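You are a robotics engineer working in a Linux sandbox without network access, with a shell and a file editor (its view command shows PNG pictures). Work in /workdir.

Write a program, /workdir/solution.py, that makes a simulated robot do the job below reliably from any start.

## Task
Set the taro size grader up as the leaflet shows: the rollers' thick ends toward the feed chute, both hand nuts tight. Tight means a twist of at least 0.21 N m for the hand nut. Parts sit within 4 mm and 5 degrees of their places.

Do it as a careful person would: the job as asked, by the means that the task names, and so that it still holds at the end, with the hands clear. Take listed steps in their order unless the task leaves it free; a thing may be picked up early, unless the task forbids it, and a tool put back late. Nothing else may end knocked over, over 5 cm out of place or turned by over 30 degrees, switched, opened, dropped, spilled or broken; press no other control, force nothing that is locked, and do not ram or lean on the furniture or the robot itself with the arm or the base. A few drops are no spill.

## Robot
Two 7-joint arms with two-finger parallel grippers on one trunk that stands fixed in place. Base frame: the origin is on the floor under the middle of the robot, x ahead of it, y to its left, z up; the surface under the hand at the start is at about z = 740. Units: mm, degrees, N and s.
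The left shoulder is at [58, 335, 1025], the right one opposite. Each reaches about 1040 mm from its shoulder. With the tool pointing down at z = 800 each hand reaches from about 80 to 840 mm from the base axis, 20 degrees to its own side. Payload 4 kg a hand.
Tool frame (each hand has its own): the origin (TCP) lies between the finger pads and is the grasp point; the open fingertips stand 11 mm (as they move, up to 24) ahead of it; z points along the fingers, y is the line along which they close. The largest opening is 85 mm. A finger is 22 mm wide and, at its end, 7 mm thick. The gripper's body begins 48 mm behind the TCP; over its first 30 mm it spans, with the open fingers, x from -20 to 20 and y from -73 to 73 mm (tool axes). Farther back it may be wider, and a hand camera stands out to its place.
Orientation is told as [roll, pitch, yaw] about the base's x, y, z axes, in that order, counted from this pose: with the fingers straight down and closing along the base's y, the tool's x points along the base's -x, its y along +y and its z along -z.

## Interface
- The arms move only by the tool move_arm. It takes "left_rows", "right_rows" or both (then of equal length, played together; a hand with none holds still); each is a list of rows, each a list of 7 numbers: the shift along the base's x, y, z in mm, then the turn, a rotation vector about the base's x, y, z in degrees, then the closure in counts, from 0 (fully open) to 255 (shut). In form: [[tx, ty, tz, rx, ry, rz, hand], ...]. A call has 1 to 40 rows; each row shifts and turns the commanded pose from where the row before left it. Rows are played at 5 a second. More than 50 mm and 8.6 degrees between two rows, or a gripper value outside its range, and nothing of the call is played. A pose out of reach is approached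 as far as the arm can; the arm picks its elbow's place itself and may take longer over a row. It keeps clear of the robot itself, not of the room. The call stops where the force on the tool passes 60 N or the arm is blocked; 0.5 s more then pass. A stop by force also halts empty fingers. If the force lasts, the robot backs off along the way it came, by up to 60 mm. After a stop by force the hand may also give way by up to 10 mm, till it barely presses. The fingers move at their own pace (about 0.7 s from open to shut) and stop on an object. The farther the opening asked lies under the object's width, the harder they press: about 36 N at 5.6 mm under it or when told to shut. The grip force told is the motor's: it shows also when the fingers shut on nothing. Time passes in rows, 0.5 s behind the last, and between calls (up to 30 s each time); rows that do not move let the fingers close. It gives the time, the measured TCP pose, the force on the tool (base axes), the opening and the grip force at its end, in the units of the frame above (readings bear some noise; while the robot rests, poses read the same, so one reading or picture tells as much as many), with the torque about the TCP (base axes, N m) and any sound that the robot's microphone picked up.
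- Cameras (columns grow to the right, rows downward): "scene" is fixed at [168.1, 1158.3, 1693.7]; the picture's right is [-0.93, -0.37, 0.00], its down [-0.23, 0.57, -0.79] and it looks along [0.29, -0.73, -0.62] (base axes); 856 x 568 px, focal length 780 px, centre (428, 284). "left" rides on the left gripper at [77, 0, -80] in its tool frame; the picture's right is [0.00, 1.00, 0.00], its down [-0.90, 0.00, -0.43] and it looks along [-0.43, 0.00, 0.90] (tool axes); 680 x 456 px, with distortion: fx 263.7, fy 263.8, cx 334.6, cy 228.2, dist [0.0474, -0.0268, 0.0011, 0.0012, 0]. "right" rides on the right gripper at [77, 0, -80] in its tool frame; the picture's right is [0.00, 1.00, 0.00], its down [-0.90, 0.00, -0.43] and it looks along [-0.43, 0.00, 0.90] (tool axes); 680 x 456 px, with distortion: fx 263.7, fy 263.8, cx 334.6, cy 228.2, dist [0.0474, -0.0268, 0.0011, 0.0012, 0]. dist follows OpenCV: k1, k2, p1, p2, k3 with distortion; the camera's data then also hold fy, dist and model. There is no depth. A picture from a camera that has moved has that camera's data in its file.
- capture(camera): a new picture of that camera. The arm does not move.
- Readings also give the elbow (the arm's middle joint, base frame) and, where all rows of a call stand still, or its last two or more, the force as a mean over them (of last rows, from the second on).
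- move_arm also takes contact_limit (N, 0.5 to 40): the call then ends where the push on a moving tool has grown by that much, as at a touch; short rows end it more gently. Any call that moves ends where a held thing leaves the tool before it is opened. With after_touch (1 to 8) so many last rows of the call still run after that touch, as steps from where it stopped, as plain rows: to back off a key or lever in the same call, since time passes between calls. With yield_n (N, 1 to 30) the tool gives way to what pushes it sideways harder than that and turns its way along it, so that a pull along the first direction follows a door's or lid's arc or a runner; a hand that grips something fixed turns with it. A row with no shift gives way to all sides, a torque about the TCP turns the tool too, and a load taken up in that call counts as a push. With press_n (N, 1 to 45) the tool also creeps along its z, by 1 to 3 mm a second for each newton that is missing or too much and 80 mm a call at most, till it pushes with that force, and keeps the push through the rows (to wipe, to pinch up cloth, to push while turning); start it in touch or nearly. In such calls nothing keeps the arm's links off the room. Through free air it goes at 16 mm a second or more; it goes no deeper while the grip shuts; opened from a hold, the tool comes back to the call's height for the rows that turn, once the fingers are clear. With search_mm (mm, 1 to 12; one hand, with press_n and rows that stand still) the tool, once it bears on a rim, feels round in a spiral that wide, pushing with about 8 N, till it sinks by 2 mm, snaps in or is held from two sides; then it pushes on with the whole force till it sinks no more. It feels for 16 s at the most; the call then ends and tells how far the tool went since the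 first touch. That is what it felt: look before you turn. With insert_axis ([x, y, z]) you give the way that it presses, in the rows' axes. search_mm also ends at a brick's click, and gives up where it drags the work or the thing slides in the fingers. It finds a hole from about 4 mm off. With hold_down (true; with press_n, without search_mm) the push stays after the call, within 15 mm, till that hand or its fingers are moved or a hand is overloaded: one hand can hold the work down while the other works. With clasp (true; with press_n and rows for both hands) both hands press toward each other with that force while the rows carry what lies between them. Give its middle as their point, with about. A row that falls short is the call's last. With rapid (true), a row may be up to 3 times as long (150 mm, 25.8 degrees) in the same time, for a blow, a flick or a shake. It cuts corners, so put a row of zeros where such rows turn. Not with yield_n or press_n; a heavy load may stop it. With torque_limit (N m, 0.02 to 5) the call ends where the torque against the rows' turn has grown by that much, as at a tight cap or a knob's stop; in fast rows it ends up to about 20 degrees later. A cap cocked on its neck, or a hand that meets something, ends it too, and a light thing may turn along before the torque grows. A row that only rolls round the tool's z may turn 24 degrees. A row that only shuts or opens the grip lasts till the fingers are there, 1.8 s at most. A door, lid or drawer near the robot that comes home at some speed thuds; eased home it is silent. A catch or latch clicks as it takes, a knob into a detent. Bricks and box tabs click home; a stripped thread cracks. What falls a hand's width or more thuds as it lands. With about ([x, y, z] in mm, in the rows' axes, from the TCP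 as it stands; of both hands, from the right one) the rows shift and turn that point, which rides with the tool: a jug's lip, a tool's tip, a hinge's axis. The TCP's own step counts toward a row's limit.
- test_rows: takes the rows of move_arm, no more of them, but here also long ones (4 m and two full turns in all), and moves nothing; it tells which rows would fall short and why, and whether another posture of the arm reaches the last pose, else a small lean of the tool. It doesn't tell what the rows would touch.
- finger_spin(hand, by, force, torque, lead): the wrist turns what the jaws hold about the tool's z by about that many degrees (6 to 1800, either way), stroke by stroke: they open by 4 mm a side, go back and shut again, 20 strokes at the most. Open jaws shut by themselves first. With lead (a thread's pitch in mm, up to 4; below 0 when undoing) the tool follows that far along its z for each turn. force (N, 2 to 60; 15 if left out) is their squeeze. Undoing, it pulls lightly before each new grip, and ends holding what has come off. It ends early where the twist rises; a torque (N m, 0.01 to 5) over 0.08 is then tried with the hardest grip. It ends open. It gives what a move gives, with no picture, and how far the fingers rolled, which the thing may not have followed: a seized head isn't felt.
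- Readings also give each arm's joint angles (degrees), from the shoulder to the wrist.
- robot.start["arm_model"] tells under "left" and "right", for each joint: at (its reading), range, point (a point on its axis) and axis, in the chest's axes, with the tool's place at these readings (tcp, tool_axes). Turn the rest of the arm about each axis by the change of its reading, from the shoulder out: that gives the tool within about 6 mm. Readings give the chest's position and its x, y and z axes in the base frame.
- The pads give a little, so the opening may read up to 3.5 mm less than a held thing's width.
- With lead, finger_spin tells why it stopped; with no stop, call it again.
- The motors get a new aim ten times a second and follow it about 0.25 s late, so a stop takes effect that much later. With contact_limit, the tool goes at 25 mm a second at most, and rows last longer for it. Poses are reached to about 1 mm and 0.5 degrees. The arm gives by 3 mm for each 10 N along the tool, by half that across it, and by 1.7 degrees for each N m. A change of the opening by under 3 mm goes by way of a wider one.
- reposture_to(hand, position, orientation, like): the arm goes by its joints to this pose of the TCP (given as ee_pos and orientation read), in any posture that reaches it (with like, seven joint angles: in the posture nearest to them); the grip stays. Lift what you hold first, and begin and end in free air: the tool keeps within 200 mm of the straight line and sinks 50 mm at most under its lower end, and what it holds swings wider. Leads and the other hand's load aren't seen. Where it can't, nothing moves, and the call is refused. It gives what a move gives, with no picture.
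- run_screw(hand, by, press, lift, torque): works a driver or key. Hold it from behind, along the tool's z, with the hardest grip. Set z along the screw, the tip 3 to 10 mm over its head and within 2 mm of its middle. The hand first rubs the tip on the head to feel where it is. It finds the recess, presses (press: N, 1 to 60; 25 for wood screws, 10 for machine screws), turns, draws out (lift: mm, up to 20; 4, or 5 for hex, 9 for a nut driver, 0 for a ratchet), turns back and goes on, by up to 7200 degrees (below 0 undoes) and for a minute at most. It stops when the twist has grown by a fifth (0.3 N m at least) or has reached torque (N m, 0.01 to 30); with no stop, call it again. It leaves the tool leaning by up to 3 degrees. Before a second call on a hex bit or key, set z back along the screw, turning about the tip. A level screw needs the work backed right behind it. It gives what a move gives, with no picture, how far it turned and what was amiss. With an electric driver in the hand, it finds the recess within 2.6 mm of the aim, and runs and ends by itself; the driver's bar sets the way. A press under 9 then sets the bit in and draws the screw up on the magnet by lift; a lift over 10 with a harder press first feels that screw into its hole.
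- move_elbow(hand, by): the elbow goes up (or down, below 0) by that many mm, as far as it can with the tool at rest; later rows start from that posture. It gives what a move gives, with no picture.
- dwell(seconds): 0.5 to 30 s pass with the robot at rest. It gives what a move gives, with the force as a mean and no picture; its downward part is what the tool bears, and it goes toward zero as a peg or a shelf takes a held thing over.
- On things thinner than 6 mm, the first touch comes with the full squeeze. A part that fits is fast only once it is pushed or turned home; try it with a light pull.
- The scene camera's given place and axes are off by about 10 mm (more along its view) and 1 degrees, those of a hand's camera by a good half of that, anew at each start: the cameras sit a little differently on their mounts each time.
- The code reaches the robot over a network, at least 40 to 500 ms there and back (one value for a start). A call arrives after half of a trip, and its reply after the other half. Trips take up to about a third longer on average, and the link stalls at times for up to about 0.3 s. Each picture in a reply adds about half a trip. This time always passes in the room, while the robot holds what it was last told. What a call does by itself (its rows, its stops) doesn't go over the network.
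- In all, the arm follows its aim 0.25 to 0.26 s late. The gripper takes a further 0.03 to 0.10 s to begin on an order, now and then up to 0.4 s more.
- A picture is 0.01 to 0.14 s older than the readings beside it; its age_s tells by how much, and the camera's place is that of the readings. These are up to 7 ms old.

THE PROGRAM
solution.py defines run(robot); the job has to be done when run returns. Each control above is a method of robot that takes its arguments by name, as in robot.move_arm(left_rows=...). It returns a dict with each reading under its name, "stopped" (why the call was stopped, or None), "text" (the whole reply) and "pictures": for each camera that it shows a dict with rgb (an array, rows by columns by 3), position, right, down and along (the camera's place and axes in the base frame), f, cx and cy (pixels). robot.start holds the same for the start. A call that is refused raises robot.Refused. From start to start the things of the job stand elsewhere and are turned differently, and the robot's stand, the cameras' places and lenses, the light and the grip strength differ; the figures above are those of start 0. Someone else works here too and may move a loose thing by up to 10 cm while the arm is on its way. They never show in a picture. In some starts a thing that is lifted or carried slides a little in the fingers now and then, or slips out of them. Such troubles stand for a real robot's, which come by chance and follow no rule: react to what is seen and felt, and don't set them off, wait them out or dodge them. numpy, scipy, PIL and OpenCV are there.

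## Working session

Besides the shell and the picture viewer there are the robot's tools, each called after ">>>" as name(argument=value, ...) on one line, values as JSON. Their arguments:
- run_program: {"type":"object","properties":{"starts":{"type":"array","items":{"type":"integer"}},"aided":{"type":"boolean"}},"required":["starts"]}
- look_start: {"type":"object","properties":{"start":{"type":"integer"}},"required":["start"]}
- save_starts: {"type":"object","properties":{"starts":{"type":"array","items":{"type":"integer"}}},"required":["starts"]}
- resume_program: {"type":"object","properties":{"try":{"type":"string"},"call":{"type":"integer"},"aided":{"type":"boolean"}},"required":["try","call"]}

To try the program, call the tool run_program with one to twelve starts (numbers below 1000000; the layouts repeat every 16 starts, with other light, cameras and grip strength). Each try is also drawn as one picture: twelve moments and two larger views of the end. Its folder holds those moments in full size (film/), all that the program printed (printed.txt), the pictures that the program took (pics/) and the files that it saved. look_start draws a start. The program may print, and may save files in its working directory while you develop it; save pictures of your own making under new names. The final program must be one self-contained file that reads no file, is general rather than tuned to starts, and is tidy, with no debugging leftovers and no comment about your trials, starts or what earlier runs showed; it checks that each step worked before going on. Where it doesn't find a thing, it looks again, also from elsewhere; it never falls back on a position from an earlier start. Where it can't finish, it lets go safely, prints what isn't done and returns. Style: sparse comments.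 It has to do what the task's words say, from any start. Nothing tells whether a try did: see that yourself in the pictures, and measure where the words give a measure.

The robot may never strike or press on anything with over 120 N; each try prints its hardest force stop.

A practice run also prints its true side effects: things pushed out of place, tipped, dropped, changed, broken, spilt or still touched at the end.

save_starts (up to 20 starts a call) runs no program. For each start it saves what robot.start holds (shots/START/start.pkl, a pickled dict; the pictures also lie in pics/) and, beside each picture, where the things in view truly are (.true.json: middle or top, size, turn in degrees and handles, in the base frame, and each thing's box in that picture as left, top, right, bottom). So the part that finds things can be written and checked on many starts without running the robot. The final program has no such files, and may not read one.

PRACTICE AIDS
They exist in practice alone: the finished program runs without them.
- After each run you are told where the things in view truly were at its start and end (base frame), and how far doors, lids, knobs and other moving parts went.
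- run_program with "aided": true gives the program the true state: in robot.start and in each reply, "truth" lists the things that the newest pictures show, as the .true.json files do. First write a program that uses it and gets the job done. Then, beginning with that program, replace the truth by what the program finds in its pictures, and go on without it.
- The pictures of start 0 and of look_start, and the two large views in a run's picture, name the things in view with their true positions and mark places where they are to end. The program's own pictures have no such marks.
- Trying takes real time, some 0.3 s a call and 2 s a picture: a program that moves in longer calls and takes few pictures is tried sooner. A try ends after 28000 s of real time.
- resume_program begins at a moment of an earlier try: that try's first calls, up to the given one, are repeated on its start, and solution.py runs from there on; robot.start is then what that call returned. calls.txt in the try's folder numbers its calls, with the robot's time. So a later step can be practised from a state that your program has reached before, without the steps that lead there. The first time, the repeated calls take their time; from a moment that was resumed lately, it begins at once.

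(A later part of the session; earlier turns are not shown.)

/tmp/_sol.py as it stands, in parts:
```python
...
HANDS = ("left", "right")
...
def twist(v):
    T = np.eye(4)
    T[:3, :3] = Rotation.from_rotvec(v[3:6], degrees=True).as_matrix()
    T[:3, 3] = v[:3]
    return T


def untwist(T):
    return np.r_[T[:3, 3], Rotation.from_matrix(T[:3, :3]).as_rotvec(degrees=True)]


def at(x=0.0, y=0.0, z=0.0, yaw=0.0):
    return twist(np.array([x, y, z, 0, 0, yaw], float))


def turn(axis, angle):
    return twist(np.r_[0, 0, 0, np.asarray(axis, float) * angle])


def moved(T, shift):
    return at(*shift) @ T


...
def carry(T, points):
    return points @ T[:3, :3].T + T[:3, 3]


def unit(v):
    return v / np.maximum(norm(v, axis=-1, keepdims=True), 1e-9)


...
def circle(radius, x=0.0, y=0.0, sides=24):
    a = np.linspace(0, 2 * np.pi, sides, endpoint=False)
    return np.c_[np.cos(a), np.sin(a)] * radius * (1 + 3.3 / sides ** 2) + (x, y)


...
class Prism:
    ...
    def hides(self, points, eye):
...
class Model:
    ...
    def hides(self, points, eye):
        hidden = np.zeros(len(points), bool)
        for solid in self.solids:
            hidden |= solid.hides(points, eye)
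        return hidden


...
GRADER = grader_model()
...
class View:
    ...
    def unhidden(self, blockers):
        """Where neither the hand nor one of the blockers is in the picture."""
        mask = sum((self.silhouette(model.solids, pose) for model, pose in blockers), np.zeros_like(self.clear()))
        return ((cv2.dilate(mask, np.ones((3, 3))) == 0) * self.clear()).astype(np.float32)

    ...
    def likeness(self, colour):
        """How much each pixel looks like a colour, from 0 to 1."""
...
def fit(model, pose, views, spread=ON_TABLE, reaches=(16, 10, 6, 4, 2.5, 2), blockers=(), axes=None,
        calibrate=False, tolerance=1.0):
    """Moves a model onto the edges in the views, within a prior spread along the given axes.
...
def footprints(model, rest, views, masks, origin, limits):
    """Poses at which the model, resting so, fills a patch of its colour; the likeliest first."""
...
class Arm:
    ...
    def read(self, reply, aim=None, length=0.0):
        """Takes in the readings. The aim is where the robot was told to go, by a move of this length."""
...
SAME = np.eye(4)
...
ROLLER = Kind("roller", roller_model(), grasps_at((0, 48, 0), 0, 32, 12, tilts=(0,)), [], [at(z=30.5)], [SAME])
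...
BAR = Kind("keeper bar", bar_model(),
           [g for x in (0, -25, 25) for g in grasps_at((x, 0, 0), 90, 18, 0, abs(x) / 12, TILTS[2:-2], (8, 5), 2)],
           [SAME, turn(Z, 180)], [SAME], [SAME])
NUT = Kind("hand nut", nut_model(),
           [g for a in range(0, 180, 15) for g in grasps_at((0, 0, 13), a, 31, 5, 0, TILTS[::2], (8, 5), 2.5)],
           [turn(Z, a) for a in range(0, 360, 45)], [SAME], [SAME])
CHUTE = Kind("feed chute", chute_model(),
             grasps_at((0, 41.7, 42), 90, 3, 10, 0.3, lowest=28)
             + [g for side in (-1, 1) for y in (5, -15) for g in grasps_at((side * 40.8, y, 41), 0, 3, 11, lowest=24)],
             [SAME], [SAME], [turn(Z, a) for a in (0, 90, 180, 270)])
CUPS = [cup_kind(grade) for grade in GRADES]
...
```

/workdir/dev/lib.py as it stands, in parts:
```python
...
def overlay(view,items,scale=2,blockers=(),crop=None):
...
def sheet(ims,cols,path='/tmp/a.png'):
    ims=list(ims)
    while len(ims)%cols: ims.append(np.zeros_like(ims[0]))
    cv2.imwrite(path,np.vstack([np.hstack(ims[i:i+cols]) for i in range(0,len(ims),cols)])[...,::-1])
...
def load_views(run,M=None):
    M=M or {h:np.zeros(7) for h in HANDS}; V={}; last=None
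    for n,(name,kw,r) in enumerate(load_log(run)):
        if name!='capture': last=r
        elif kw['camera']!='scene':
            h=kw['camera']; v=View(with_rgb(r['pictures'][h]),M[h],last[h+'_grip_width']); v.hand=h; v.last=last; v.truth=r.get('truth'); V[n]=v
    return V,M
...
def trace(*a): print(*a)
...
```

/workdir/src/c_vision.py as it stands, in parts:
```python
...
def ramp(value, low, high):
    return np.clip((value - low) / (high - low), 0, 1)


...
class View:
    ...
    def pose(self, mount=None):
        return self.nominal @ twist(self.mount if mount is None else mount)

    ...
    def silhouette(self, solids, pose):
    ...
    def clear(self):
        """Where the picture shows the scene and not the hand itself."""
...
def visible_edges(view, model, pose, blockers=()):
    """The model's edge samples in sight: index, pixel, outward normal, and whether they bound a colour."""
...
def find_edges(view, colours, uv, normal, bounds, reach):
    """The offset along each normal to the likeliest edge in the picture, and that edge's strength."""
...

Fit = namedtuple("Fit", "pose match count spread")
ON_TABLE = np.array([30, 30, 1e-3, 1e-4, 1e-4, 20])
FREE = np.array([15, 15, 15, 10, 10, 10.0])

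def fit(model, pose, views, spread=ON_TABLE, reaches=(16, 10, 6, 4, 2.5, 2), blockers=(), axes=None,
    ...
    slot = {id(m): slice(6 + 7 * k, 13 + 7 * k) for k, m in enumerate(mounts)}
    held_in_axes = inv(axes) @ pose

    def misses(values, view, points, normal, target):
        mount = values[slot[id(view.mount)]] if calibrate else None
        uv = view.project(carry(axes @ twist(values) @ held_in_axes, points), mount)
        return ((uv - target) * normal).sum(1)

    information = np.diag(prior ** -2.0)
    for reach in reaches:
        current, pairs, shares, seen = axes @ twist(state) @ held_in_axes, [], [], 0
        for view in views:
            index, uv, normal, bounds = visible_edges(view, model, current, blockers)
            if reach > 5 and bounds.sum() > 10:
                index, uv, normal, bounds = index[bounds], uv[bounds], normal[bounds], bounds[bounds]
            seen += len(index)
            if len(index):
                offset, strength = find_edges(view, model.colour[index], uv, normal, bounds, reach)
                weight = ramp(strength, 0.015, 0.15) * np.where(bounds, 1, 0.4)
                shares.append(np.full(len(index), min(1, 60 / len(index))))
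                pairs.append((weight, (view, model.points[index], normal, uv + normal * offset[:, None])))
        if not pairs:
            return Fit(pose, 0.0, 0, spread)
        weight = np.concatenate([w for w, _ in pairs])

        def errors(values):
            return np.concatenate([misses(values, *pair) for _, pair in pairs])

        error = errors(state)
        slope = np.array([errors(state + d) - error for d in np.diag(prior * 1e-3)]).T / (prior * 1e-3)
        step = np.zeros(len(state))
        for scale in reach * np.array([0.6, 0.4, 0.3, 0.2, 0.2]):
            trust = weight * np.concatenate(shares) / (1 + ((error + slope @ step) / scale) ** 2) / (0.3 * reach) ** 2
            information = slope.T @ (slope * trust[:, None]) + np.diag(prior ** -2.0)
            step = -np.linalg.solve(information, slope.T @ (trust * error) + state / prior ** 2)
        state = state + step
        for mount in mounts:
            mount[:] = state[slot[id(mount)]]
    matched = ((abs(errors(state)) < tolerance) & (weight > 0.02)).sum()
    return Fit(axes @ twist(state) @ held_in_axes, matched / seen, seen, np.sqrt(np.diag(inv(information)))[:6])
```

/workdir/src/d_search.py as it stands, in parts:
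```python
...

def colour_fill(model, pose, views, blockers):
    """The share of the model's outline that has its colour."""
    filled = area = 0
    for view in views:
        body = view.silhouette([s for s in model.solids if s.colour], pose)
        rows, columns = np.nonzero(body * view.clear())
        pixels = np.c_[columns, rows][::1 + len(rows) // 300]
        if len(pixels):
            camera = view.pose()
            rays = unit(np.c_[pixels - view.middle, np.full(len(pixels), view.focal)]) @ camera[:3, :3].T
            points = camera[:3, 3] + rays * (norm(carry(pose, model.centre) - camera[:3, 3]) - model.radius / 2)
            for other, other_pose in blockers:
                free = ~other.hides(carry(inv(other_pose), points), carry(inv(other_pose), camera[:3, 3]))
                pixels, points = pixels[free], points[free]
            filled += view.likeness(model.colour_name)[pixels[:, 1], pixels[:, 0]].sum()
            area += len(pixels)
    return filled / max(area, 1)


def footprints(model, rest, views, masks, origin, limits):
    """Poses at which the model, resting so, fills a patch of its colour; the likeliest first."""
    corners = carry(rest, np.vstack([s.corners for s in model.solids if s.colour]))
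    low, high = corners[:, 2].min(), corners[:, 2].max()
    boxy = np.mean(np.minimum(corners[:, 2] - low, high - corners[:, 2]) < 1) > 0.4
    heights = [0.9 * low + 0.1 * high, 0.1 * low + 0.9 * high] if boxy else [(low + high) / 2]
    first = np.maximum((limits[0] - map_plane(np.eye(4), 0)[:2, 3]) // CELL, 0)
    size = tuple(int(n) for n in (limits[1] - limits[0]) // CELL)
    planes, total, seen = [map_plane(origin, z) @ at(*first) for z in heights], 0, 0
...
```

```bash
cd /workdir; cut -c1-330 runs/009_start0/trace.txt | awk '!/   \* / || !seen[substr($0,index($0,"move_arm"),60)]++' | sed 's/cpu=[0-9]*//'
```

```text
[11 t=18 ] size 0.02 {} rms d [0.05 0.04 0.02] [0. 0. 0.] cum [ 0.  -0.1  0. ] 1.1999999999999993
[19 t=27 ] size 0.02 {'contact_limit': 5} rms d [0.05 0.   0.02] [0. 0. 0.] cum [0. 0. 0.] 1.2000000000000028
[27 t=37 ] size 0.1 {} rms d [0.36 0.39 0.13] [0. 0. 0.] cum [ 1.2  1.3 -0.1] 1.2000000000000028
[35 t=46 ] size 0.1 {'contact_limit': 5} rms d [0.33 0.55 0.11] [0. 0. 0.] cum [-0.3  0.7  0.2] 1.2000000000000028
[43 t=56 ] size 0.3 {} rms d [0.41 0.52 0.42] [0. 0. 0.] cum [-1.4 -1.   0.6] 1.2000000000000028
[51 t=66 ] size 0.3 {'contact_limit': 5} rms d [0.58 0.18 0.31] [0. 0. 0.] cum [ 0.5 -0.6 -0.2] 1.1999999999999957
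[59 t=75 ] size 1 {} rms d [0.22 0.09 0.56] [0. 0. 0.] cum [ 0.1 -0.2 -0.5] 1.2000000000000028
[67 t=85 ] size 1 {'contact_limit': 5} rms d [0.25 0.48 0.14] [0. 0. 0.] cum [0.3 0.  0.4] 1.2000000000000028
[75 t=94 ] size 3 {} rms d [0.44 0.45 0.64] [0.   0.   0.07] cum [ 0.3  0.9 -0.3] 1.2000000000000028
[83 t=104 ] size 3 {'contact_limit': 5} rms d [0.6  0.49 0.5 ] [0. 0. 0.] cum [-0.3 -0.4  0.6] 1.2000000000000028
[91 t=113 ] size 10 {} rms d [0.34 0.23 0.26] [0.   0.   0.09] cum [-0.7  0.6 -0.1] 1.2000000000000028
[99 t=124 ] size 10 {'contact_limit': 5} rms d [0.42 0.49 0.35] [0.   0.   0.04] cum [-0.1 -0.2  0. ] 1.4000000000000057
[101 t=127 ] {'press_n': 2} 3 [ 0.1 -0.1 -2.1] [0. 0. 0.] 1.0999999999999943 [ 0.  -0.1  0.2] [301.14 235.37 776.95]
[102 t=128 ]    after [0.1 0.1 0.1] [0. 0. 0.] 1.2000000000000028 [ 0.6  0.6 -0.1]
[104 t=130 ] {'press_n': 2} 3 [ 0.1  0.3 -1.3] [0. 0. 0.] 1.200000000000017 [-0.7  0.1 -0.5] [299.64 234.77 778.05]
[105 t=132 ]    after [ 0.1 -0.1  0.2] [0. 0. 0.] 1.1999999999999886 [-0.5  0.2  0.5]
[107 t=135 ] {'press_n': 2} 10 [ 0.  -0.2 -5.9] [ 0.   0.1 -0. ] 2.5999999999999943 [0.2 0.3 1. ] [300.44 234.97 773.65]
[108 t=137 ]    after [ 0.  -0.1  0.1] [-0.1 -0.1 -0. ] 1.1999999999999886 [-0.2 -0.7  0.2]
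[110 t=140 ] {'press_n': 2} 10 [ 0.2 -0.1 -5.8] [0. 0. 0.] 2.5999999999999943 [ 0.1 -0.1  0. ] [300.14 235.57 774.15]
[111 t=142 ]    after [0.1 0.  0. ] [0. 0. 0.] 1.1999999999999886 [-0.6  0.3  0.3]
[113 t=145 ] {'press_n': 4} 10 [ -0.3  -0.2 -12.5] [-0.2 -0.  -0.3] 2.5999999999999943 [-0.2  0.3  0.2] [299.74 234.97 767.05]
[114 t=147 ]    after [0.2 0.  0.2] [-0.1 -0.1  0. ] 1.1999999999999886 [ 0.2 -0.1  0.2]
[116 t=150 ] {'press_n': 4} 10 [  0.2   0.1 -12.7] [ 0.1  0.1 -0. ] 2.5 [-0.3  0.3  0.5] [299.24 233.97 767.55]
[117 t=152 ]    after [ 0.2 -0.1  0.2] [-0.1 -0.1  0. ] 1.1999999999999886 [-1.2  1.1 -0.4]
[119 t=157 ] {'press_n': 4} 20 [  0.1   0.3 -15. ] [ 0.1 -0.  -0. ] 4.5 [-0.2  0.5  3.4] [299.84 236.67 764.65]
[120 t=158 ]    after [0. 0. 0.] [0. 0. 0.] 1.1999999999999886 [-1.1  0.3  3.3]
[122 t=164 ] {'press_n': 4} 20 [ -0.1  -0.5 -15. ] [-0.   0.1  0. ] 4.600000000000023 [-1.2  1.   7.3] [299.54 234.47 764.75]
[123 t=166 ]    after [0. 0. 0.] [0. 0. 0.] 1.1999999999999886 [-0.7  0.4  7. ]
[125 t=169 ] {'press_n': 4, 'yield_n': 1} 10 [ -0.3   0.5 -13. ] [-0.   0.  -0.1] 2.6000000000000227 [-0.8 -0.3 -1. ] [299.64 235.57 766.15]
[126 t=170 ]    after [ 0.3 -0.5  0.4] [ 0.  -0.   0.1] 1.1999999999999886 [0.9 0.5 1.1]
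[128 t=174 ] {'press_n': 4, 'yield_n': 1} 10 [  0.3   0.1 -12.7] [ 0.   0.1 -0.1] 2.6000000000000227 [-0.2  0.3  0.3] [301.04 234.67 767.35]
[129 t=176 ]    after [0.2 0.  0.2] [-0.  -0.1  0.1] 1.1999999999999886 [ 0.  -0.1 -0.2]
[131 t=181 ] {'press_n': 4, 'yield_n': 2} 20 [  0.1  -0.3 -15.7] [-0.  -0.  -0.1] 4.600000000000023 [0.4 0.9 3.2] [299.24 235.07 764.75]
[132 t=182 ]    after [0. 0. 0.] [0. 0. 0.] 1.0999999999999943 [ 0.5 -0.6  2.1]
[134 t=188 ] {'press_n': 4, 'yield_n': 2} 20 [  0.5   0.4 -13.2] [-0.  -0.1 -0. ] 4.5 [-0.9  0.3  5.9] [301.24 235.87 764.75]
[135 t=189 ]    after [0. 0. 0.] [0. 0. 0.] 1.200000000000017 [-0.7 -0.1  6.1]
[137 t=193 ] {'press_n': 8} 10 [  0.8   0.  -13.7] [ 0.  -0.2  0.3] 2.5999999999999943 [ 0.1 -0.8  5.8] [299.84 234.47 764.55]
[138 t=194 ]    after [0. 0. 0.] [0.  0.  0.1] 1.200000000000017 [-0.3 -0.5  6.4]
[140 t=198 ] {'press_n': 8} 10 [  0.5  -0.2 -14.1] [-0.   0.1 -0. ] 2.5999999999999943 [ 0.1 -0.7  7.3] [299.34 234.67 764.75]
[141 t=199 ]    after [0. 0. 0.] [0. 0. 0.] 1.200000000000017 [0.3 0.5 5.8]
[143 t=203 ] {'press_n': 4, 'insert_axis': [0.3, 0, -1]} 10 [  3.2  -0.5 -11.8] [0. 0. 0.] 2.5999999999999943 [-0.7  1.  -0.7] [303.04 235.07 766.15]
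[144 t=204 ]    after [0.  0.1 0.3] [0. 0. 0.] 1.200000000000017 [ 0.1 -0.2 -0.3]
[146 t=208 ] {'press_n': 4, 'insert_axis': [0.3, 0, -1]} 10 [  3.3  -0.7 -11.2] [0. 0. 0.] 2.5999999999999943 [0.6 0.  0.3] [302.94 235.17 768.85]
[147 t=209 ]    after [ 0.  -0.2  0. ] [ 0. -0. -0.] 1.200000000000017 [-0.5  0.   0.4]
[149 t=229 ]    * move_arm {'press_n': 8, 'search_mm': 3} stopped= None ['the left tool went since the first touch: [-1.8, 4.4, 0.0]']
[149 t=229 ] {'press_n': 8, 'search_mm': 3} 3 [ -1.4   4.6 -15.6] [-0.3  0.4  0.1] 18.400000000000006 [-3.3 -1.6  7.1] [299.14 239.97 764.65]
[150 t=230 ]    after [0.5 0.1 0. ] [ 0.1  0.1 -0. ] 1.1999999999999886 [-4.1 -0.4  7.2]
[152 t=250 ] {'press_n': 8, 'search_mm': 3} 3 [  5.3  -1.8 -12.7] [ 0.1 -0.3 -0.1] 18.19999999999999 [0.4 2.4 7.8] [306.74 233.97 764.85]
[153 t=251 ]    after [0. 0. 0.] [0. 0. 0.] 1.1999999999999886 [0.2 3.1 6. ]
```

```bash
cd /workdir && cat >> dev/lib.py <<'EOF'
import re
def run_state(run):
    """grader pose and mounts from a run's trace"""
    line=[l for l in open(run+'/trace.txt') if '] grader ' in l][0]
    g=[np.array(list(map(float,re.split('[ ,]+',x.strip())))) for x in re.findall(r'\[([-0-9., e]+)\]',line)]
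    return twist(g[0]),dict(zip(HANDS,g[1:3]))
KINDS={'green grade cup':CUPS[3],'yellow grade cup':CUPS[2],'orange grade cup':CUPS[1],'red grade cup':CUPS[0],'stepped roller':ROLLER,'keeper bar':BAR,'hand nut':NUT,'feed chute':CHUTE}
def true_parts(truth):
    out=[]
    for t in truth:
        if t['name'] in KINDS:
            k=KINDS[t['name']]; T=at(*t['centre'],t['yaw']+90)@at(*-k.model.centre); out.append((k,T,t['tilt']))
    return out
EOF
cat > /tmp/d1.py <<'EOF'
exec(open('dev/lib.py').read())
run='runs/008_start0'; G,M=run_state(run); V,M=load_views(run,M)
v=V[74]; P=true_parts(v.truth); print([(k.name,untwist(T)) for k,T,_ in P])
bl=[(GRADER,G)]+[(k.model,T) for k,T,_ in P if k is not CUPS[1]]
lim=np.array([[-495,-560],[340,640]])
m=v.unhidden(bl)
for s,g in footprints(CUPS[1].model,SAME,[v],[m],G,lim): print(s,untwist(g))
T=[T for k,T,_ in P if k is CUPS[1]][0]
ims=[overlay(v,[(CUPS[1].model,T)],2,bl,(600,450)),cv2.cvtColor(cv2.resize((v.likeness('orange')*200*m+50*(1-m)).astype(np.uint8)[150:400,280:613],(600,450)),cv2.COLOR_GRAY2RGB)]
run='runs/008_start7'; G,M=run_state(run); V,M=load_views(run,M)
for n in (96,100):
    v=V[n]; T=[T for k,T,_ in true_parts(v.truth) if k is CUPS[3]][0]; r=fit(CUPS[3].model,T,[v]); print(untwist(T),untwist(r.pose),r.match)
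    ims.append(overlay(v,[(CUPS[3].model,r.pose)],1.6,[],(600,450)))
sheet(ims,2)
EOF
python3 /tmp/d1.py
```

```text
[('green cup', array([ 775., -267.,  740.,    0.,    0.,  -60.])), ('yellow cup', array([ 556., -425.,  740.,   -0.,   -0., -143.])), ('orange cup', array([ 705., -435.,  740.,    0.,    0.,   74.])), ('red cup', array([ 694., -101.,  746.,    0.,    0.,   -1.])), ('roller', array([484.,  43., 770.,   0.,   0.,   3.])), ('keeper bar', array([393., 346., 740.,   0.,   0., 162.])), ('roller', array([556.,  46., 770.,   0.,   0.,   3.])), ('keeper bar', array([643., 523., 740.,   0.,   0., 154.])), ('feed chute', array([688., 382., 740.,   0.,   0., -69.])), ('hand nut', array([355. , 126. , 739.5,   0. ,   0. ,  89. ])), ('hand nut', array([ 405. ,   20. ,  739.5,   -0. ,   -0. , -128. ]))]
0.5541976 [ 696.76 -412.75  740.      0.      0.    163.52]
0.30163437 [ 699.8  -454.74  740.     -0.     -0.   -107.93]
[ 724. -387.  740.    0.    0.  -20.] [ 722.98 -386.82  740.     -0.     -0.    -20.45] 0.5954692556634305
[ 723. -388.  740.    0.    0.  -21.] [ 721.72 -387.51  740.     -0.      0.    -20.99] 0.49261083743842365
```

View /tmp/a.png

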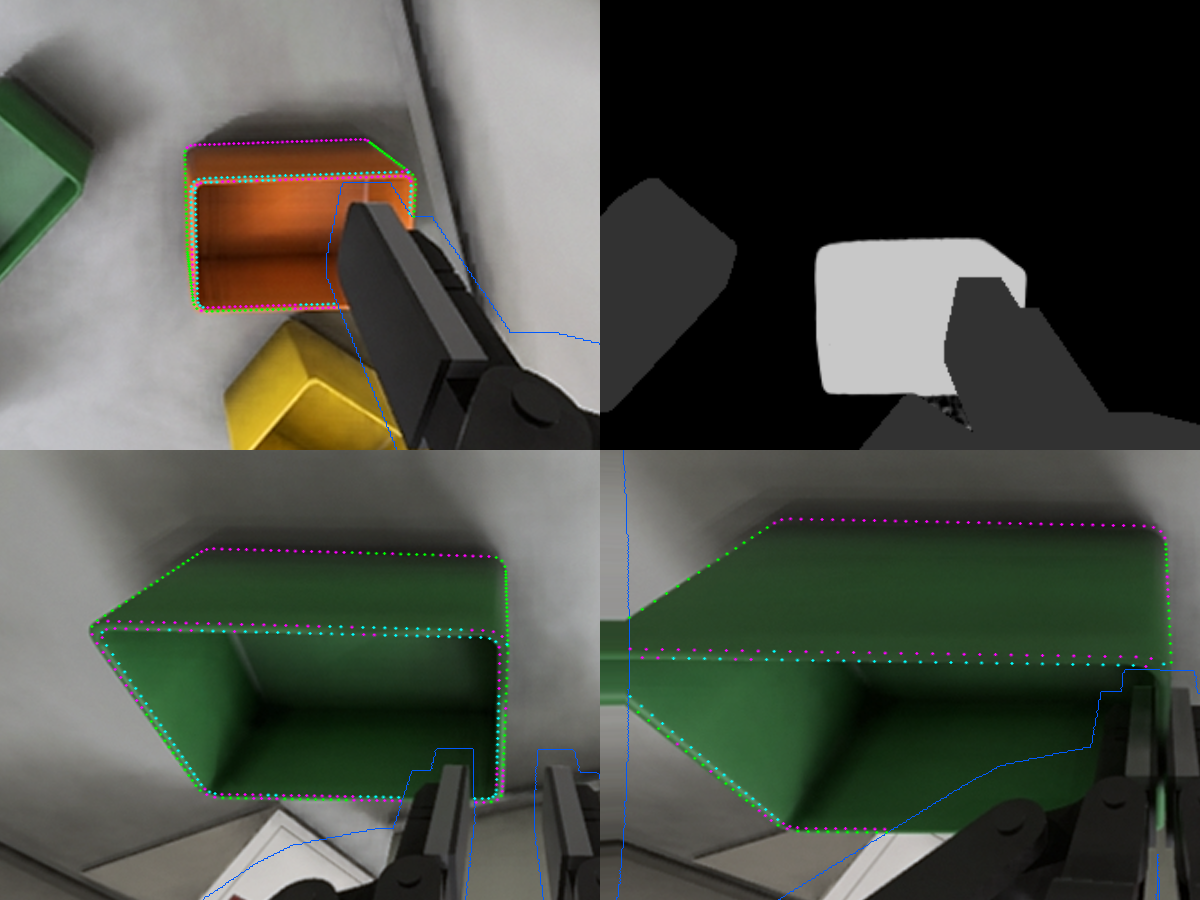

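```bash
cd /workdir && python3 - <<'EOF'
import re
s=open('src/c_vision.py').read()
s=s.replace('''            seen += len(index)
            if len(index):
                offset, strength = find_edges(view, model.colour[index], uv, normal, bounds, reach)
                weight = ramp(strength, 0.015, 0.15) * np.where(bounds, 1, 0.4)
                shares.append(np.full(len(index), min(1, 60 / len(index))))
                pairs.append((weight, (view, model.points[index], normal, uv + normal * offset[:, None])))
''','''            seen += len(index)
            if len(index):
                distance = np.median(norm(carry(current, model.points[index]) - view.pose()[:3, 3], axis=1))
                zoom = np.clip(NEAR / distance, 1, 2)
                offset, strength = find_edges(view, model.colour[index], uv, normal, bounds, round(2 * reach * zoom) / 2)
                weight = ramp(strength, 0.015, 0.15) * np.where(bounds, 1, 0.4)
                shares.append(np.full(len(index), min(1, 60 / len(index))))
                pairs.append((weight, (view, model.points[index], normal / zoom, uv + normal * offset[:, None])))
''')
s=s.replace('''Fit = namedtuple("Fit", "pose match count spread")
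''','''Fit = namedtuple("Fit", "pose match count spread")
NEAR = 230.0
''')
open('src/c_vision.py','w').write(s)
s=open('src/d_search.py').read()
a=s.index('def colour_fill'); b=s.index('def footprints')
s=s[:a]+'''def colour_contrast(model, pose, views, blockers):
    """By how much the model's colour is commoner within its outline than just outside it."""
    sums, counts = np.zeros(2), np.zeros(2)
    for view in views:
        camera, like = view.pose(), view.likeness(model.colour_name)
        body = view.silhouette([s for s in model.solids if s.colour], pose)
        ring = cv2.dilate(body, np.ones((17, 17))) - cv2.dilate(body, np.ones((5, 5)))
        ring = ring * view.unhidden([(m, T) for m, T in blockers if m.colour_name == model.colour_name])
        rows, columns = np.nonzero(body * view.clear())
        pixels = np.c_[columns, rows][::1 + len(rows) // 300]
        rays = unit(np.c_[pixels - view.middle, np.full(len(pixels), view.focal)]) @ camera[:3, :3].T
        points = camera[:3, 3] + rays * (norm(carry(pose, model.centre) - camera[:3, 3]) - model.radius / 2)
        for other, other_pose in blockers:
            free = ~other.hides(carry(inv(other_pose), points), carry(inv(other_pose), camera[:3, 3]))
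            pixels, points = pixels[free], points[free]
        sums += like[pixels[:, 1], pixels[:, 0]].sum(), (like * ring).sum()
        counts += len(pixels), ring.sum()
    inside, outside = sums / np.maximum(counts, 1)
    return inside - outside


'''+s[b:]
open('src/d_search.py','w').write(s)
s=open('src/g_scene.py').read()
s=s.replace('colour_fill(','colour_contrast(')
open('src/g_scene.py','w').write(s)
EOF
cat > dev/tmeas.py <<'EOF'
import sys
exec(open('dev/lib.py').read())
rng=np.random.default_rng(0); out=[]
for run in sys.argv[2:]:
    G,M=run_state(run); V,M=load_views(run,M)
    for n,v in V.items():
        if n<46 and n%2: continue
        P=true_parts(v.truth)
        for i,(k,T,tilt) in enumerate(P):
            if tilt>3 and k is not ROLLER: continue
            bl=[(GRADER,G)]+[(kk.model,TT) for j,(kk,TT,_) in enumerate(P) if j!=i]
            d=norm(v.pose()[:3,3]-T[:3,3])
            if d>330 or len(visible_edges(v,k.model,T,bl)[0])<0.2*len(k.model.points): continue
            if n<46 and rng.random()<.5: continue
            for mode in range(3):
                a=rng.uniform(0,6.3); r=[2,rng.uniform(10,30),rng.uniform(20,80)][mode]
                T0=moved(T@at(yaw=rng.normal()*[1.5,5,40][mode]),(r*np.cos(a),r*np.sin(a),0))
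                f=fit(k.model,T0,[v],ON_TABLE,blockers=bl)
                c=colour_contrast(k.model,f.pose,[v],bl)
                e=min(np.abs(carry(f.pose@S,k.model.corners)-carry(T,k.model.corners)).max() for S in ([SAME,turn(Z,180)] if k not in (CHUTE,ROLLER) else [SAME])) if k is not NUT else norm(f.pose[:3,3]-T[:3,3])
                out.append((run[5:],n,k.name.split()[-1],mode,e,f.match,c,f.count,d))
pickle.dump(out,open(sys.argv[1],'wb'))
EOF
export OMP_NUM_THREADS=1 OPENBLAS_NUM_THREADS=1; time (python3 dev/tmeas.py /tmp/m1.pkl runs/008_start0 runs/008_start3 & python3 dev/tmeas.py /tmp/m2.pkl runs/008_start7 runs/008_start15; wait)
cat > dev/pmeas.py <<'EOF'
import pickle,numpy as np,cv2
o=pickle.load(open('/tmp/m1.pkl','rb'))+pickle.load(open('/tmp/m2.pkl','rb'))
ims=[]
for k in ('cup','roller','bar','nut','chute'):
    im=np.full((330,330,3),255,np.uint8); cv2.putText(im,k,(5,15),0,.5,(0,0,0))
    for g in range(11): cv2.line(im,(15+30*g,15),(15+30*g,315),(225,)*3); cv2.line(im,(15,15+30*g),(315,15+30*g),(225,)*3)
    r=[x for x in o if x[2]==k]
    for x in r:
        if x[7]>15: cv2.circle(im,(int(15+300*x[5]),int(315-300*max(x[6],0))),2,(0,150,0) if x[4]<3.5 else (200,150,0) if x[4]<7 else (0,0,255),-1)
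    print(k,[ (len([x for x in r if x[3]==m and x[4]<3.5]),len([x for x in r if x[3]==m])) for m in range(3)])
    ims.append(im)
ims.append(ims[0]*0)
cv2.imwrite('/tmp/a.png',np.vstack([np.hstack(ims[:3]),np.hstack(ims[3:])]))
EOF
python3 dev/pmeas.py
```

```text
cup [(68, 71), (41, 71), (3, 71)]
roller [(0, 0), (0, 0), (0, 0)]
bar [(9, 9), (2, 9), (0, 9)]
nut [(9, 9), (6, 9), (1, 9)]
chute [(2, 2), (1, 2), (0, 2)]
real	0m42.930s
user	1m4.512s
sys	0m1.590s
```

View /tmp/a.png

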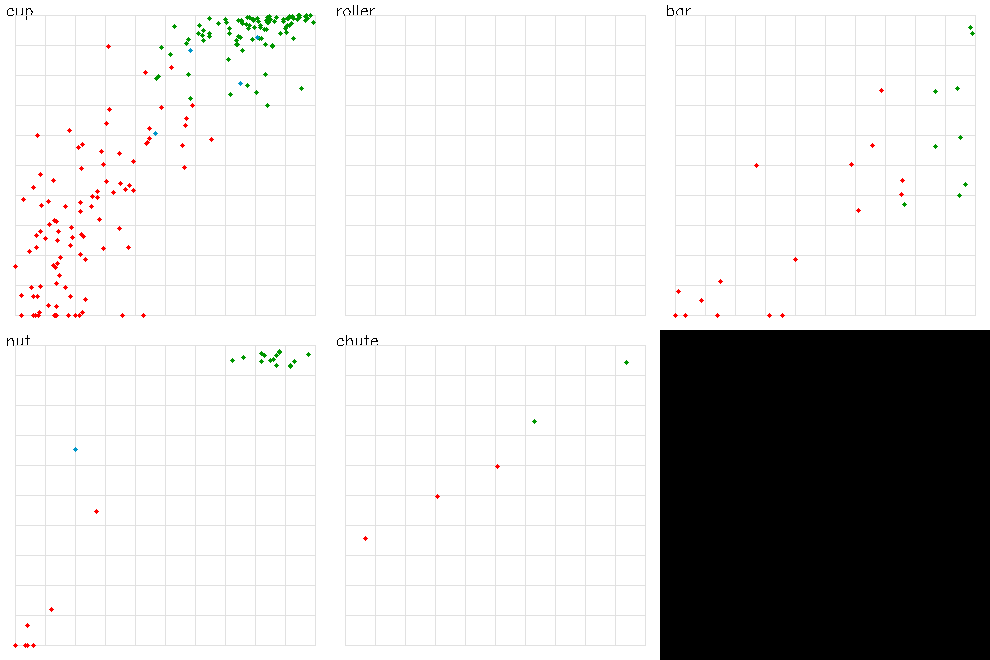

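```bash
cd /workdir && python3 - <<'EOF'
s=open('src/c_vision.py').read()
s=s.replace('"pose match count spread"','"pose match weakest count"')
s=s.replace('return Fit(pose, 0.0, 0, spread)','return Fit(pose, 0.0, 0.0, 0)')
s=s.replace('''    information = np.diag(prior ** -2.0)
    for reach in reaches:''','''    for reach in reaches:''')
a=s.index('    matched = ((abs(errors')
s=s[:a]+'''    matched = (abs(errors(state)) < tolerance) & (weight > 0.02)
    support = [rows.T @ rows + np.diag(9 / prior ** 2) for rows in (slope[matched], slope)]
    weakest = np.linalg.eigvals(np.linalg.solve(support[1], support[0])).real.min()
    return Fit(axes @ twist(state) @ held_in_axes, matched.mean(), weakest, len(matched))
'''
s=s.replace("current, pairs, shares, seen = axes @ twist(state) @ held_in_axes, [], [], 0","current, pairs, shares = axes @ twist(state) @ held_in_axes, [], []").replace("            seen += len(index)\n","")
open('src/c_vision.py','w').write(s)
s=open('dev/tmeas.py').read()
s=s.replace("f.match,c,f.count,d))","f.match,c,f.count,d,f.weakest))").replace("<0.2*len(k.model.points)","<(60 if k is not NUT else 25)").replace("if n<46 and n%2: continue","pass").replace("if n<46 and rng.random()<.5","if n<46 and k in CUPS and rng.random()<.7").replace("d>330","d>380")
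open('dev/tmeas.py','w').write(s)
s=open('dev/pmeas.py').read()
s=s.replace("(int(15+300*x[5]),int(315-300*max(x[6],0)))","(int(15+300*x[9]),int(315-150*max(x[5]+x[6],0)))")
open('dev/pmeas.py','w').write(s)
EOF
export OMP_NUM_THREADS=1 OPENBLAS_NUM_THREADS=1; time (python3 dev/tmeas.py /tmp/m1.pkl runs/008_start0 runs/008_start3 & python3 dev/tmeas.py /tmp/m2.pkl runs/008_start7 runs/008_start15; wait); python3 dev/pmeas.py
```

```text
cup [(110, 121), (70, 121), (6, 121)]
roller [(121, 131), (56, 131), (5, 131)]
bar [(20, 20), (15, 20), (0, 20)]
nut [(15, 15), (9, 15), (2, 15)]
chute [(6, 6), (4, 6), (0, 6)]
real	1m47.759s
user	2m47.504s
sys	0m1.892s
```

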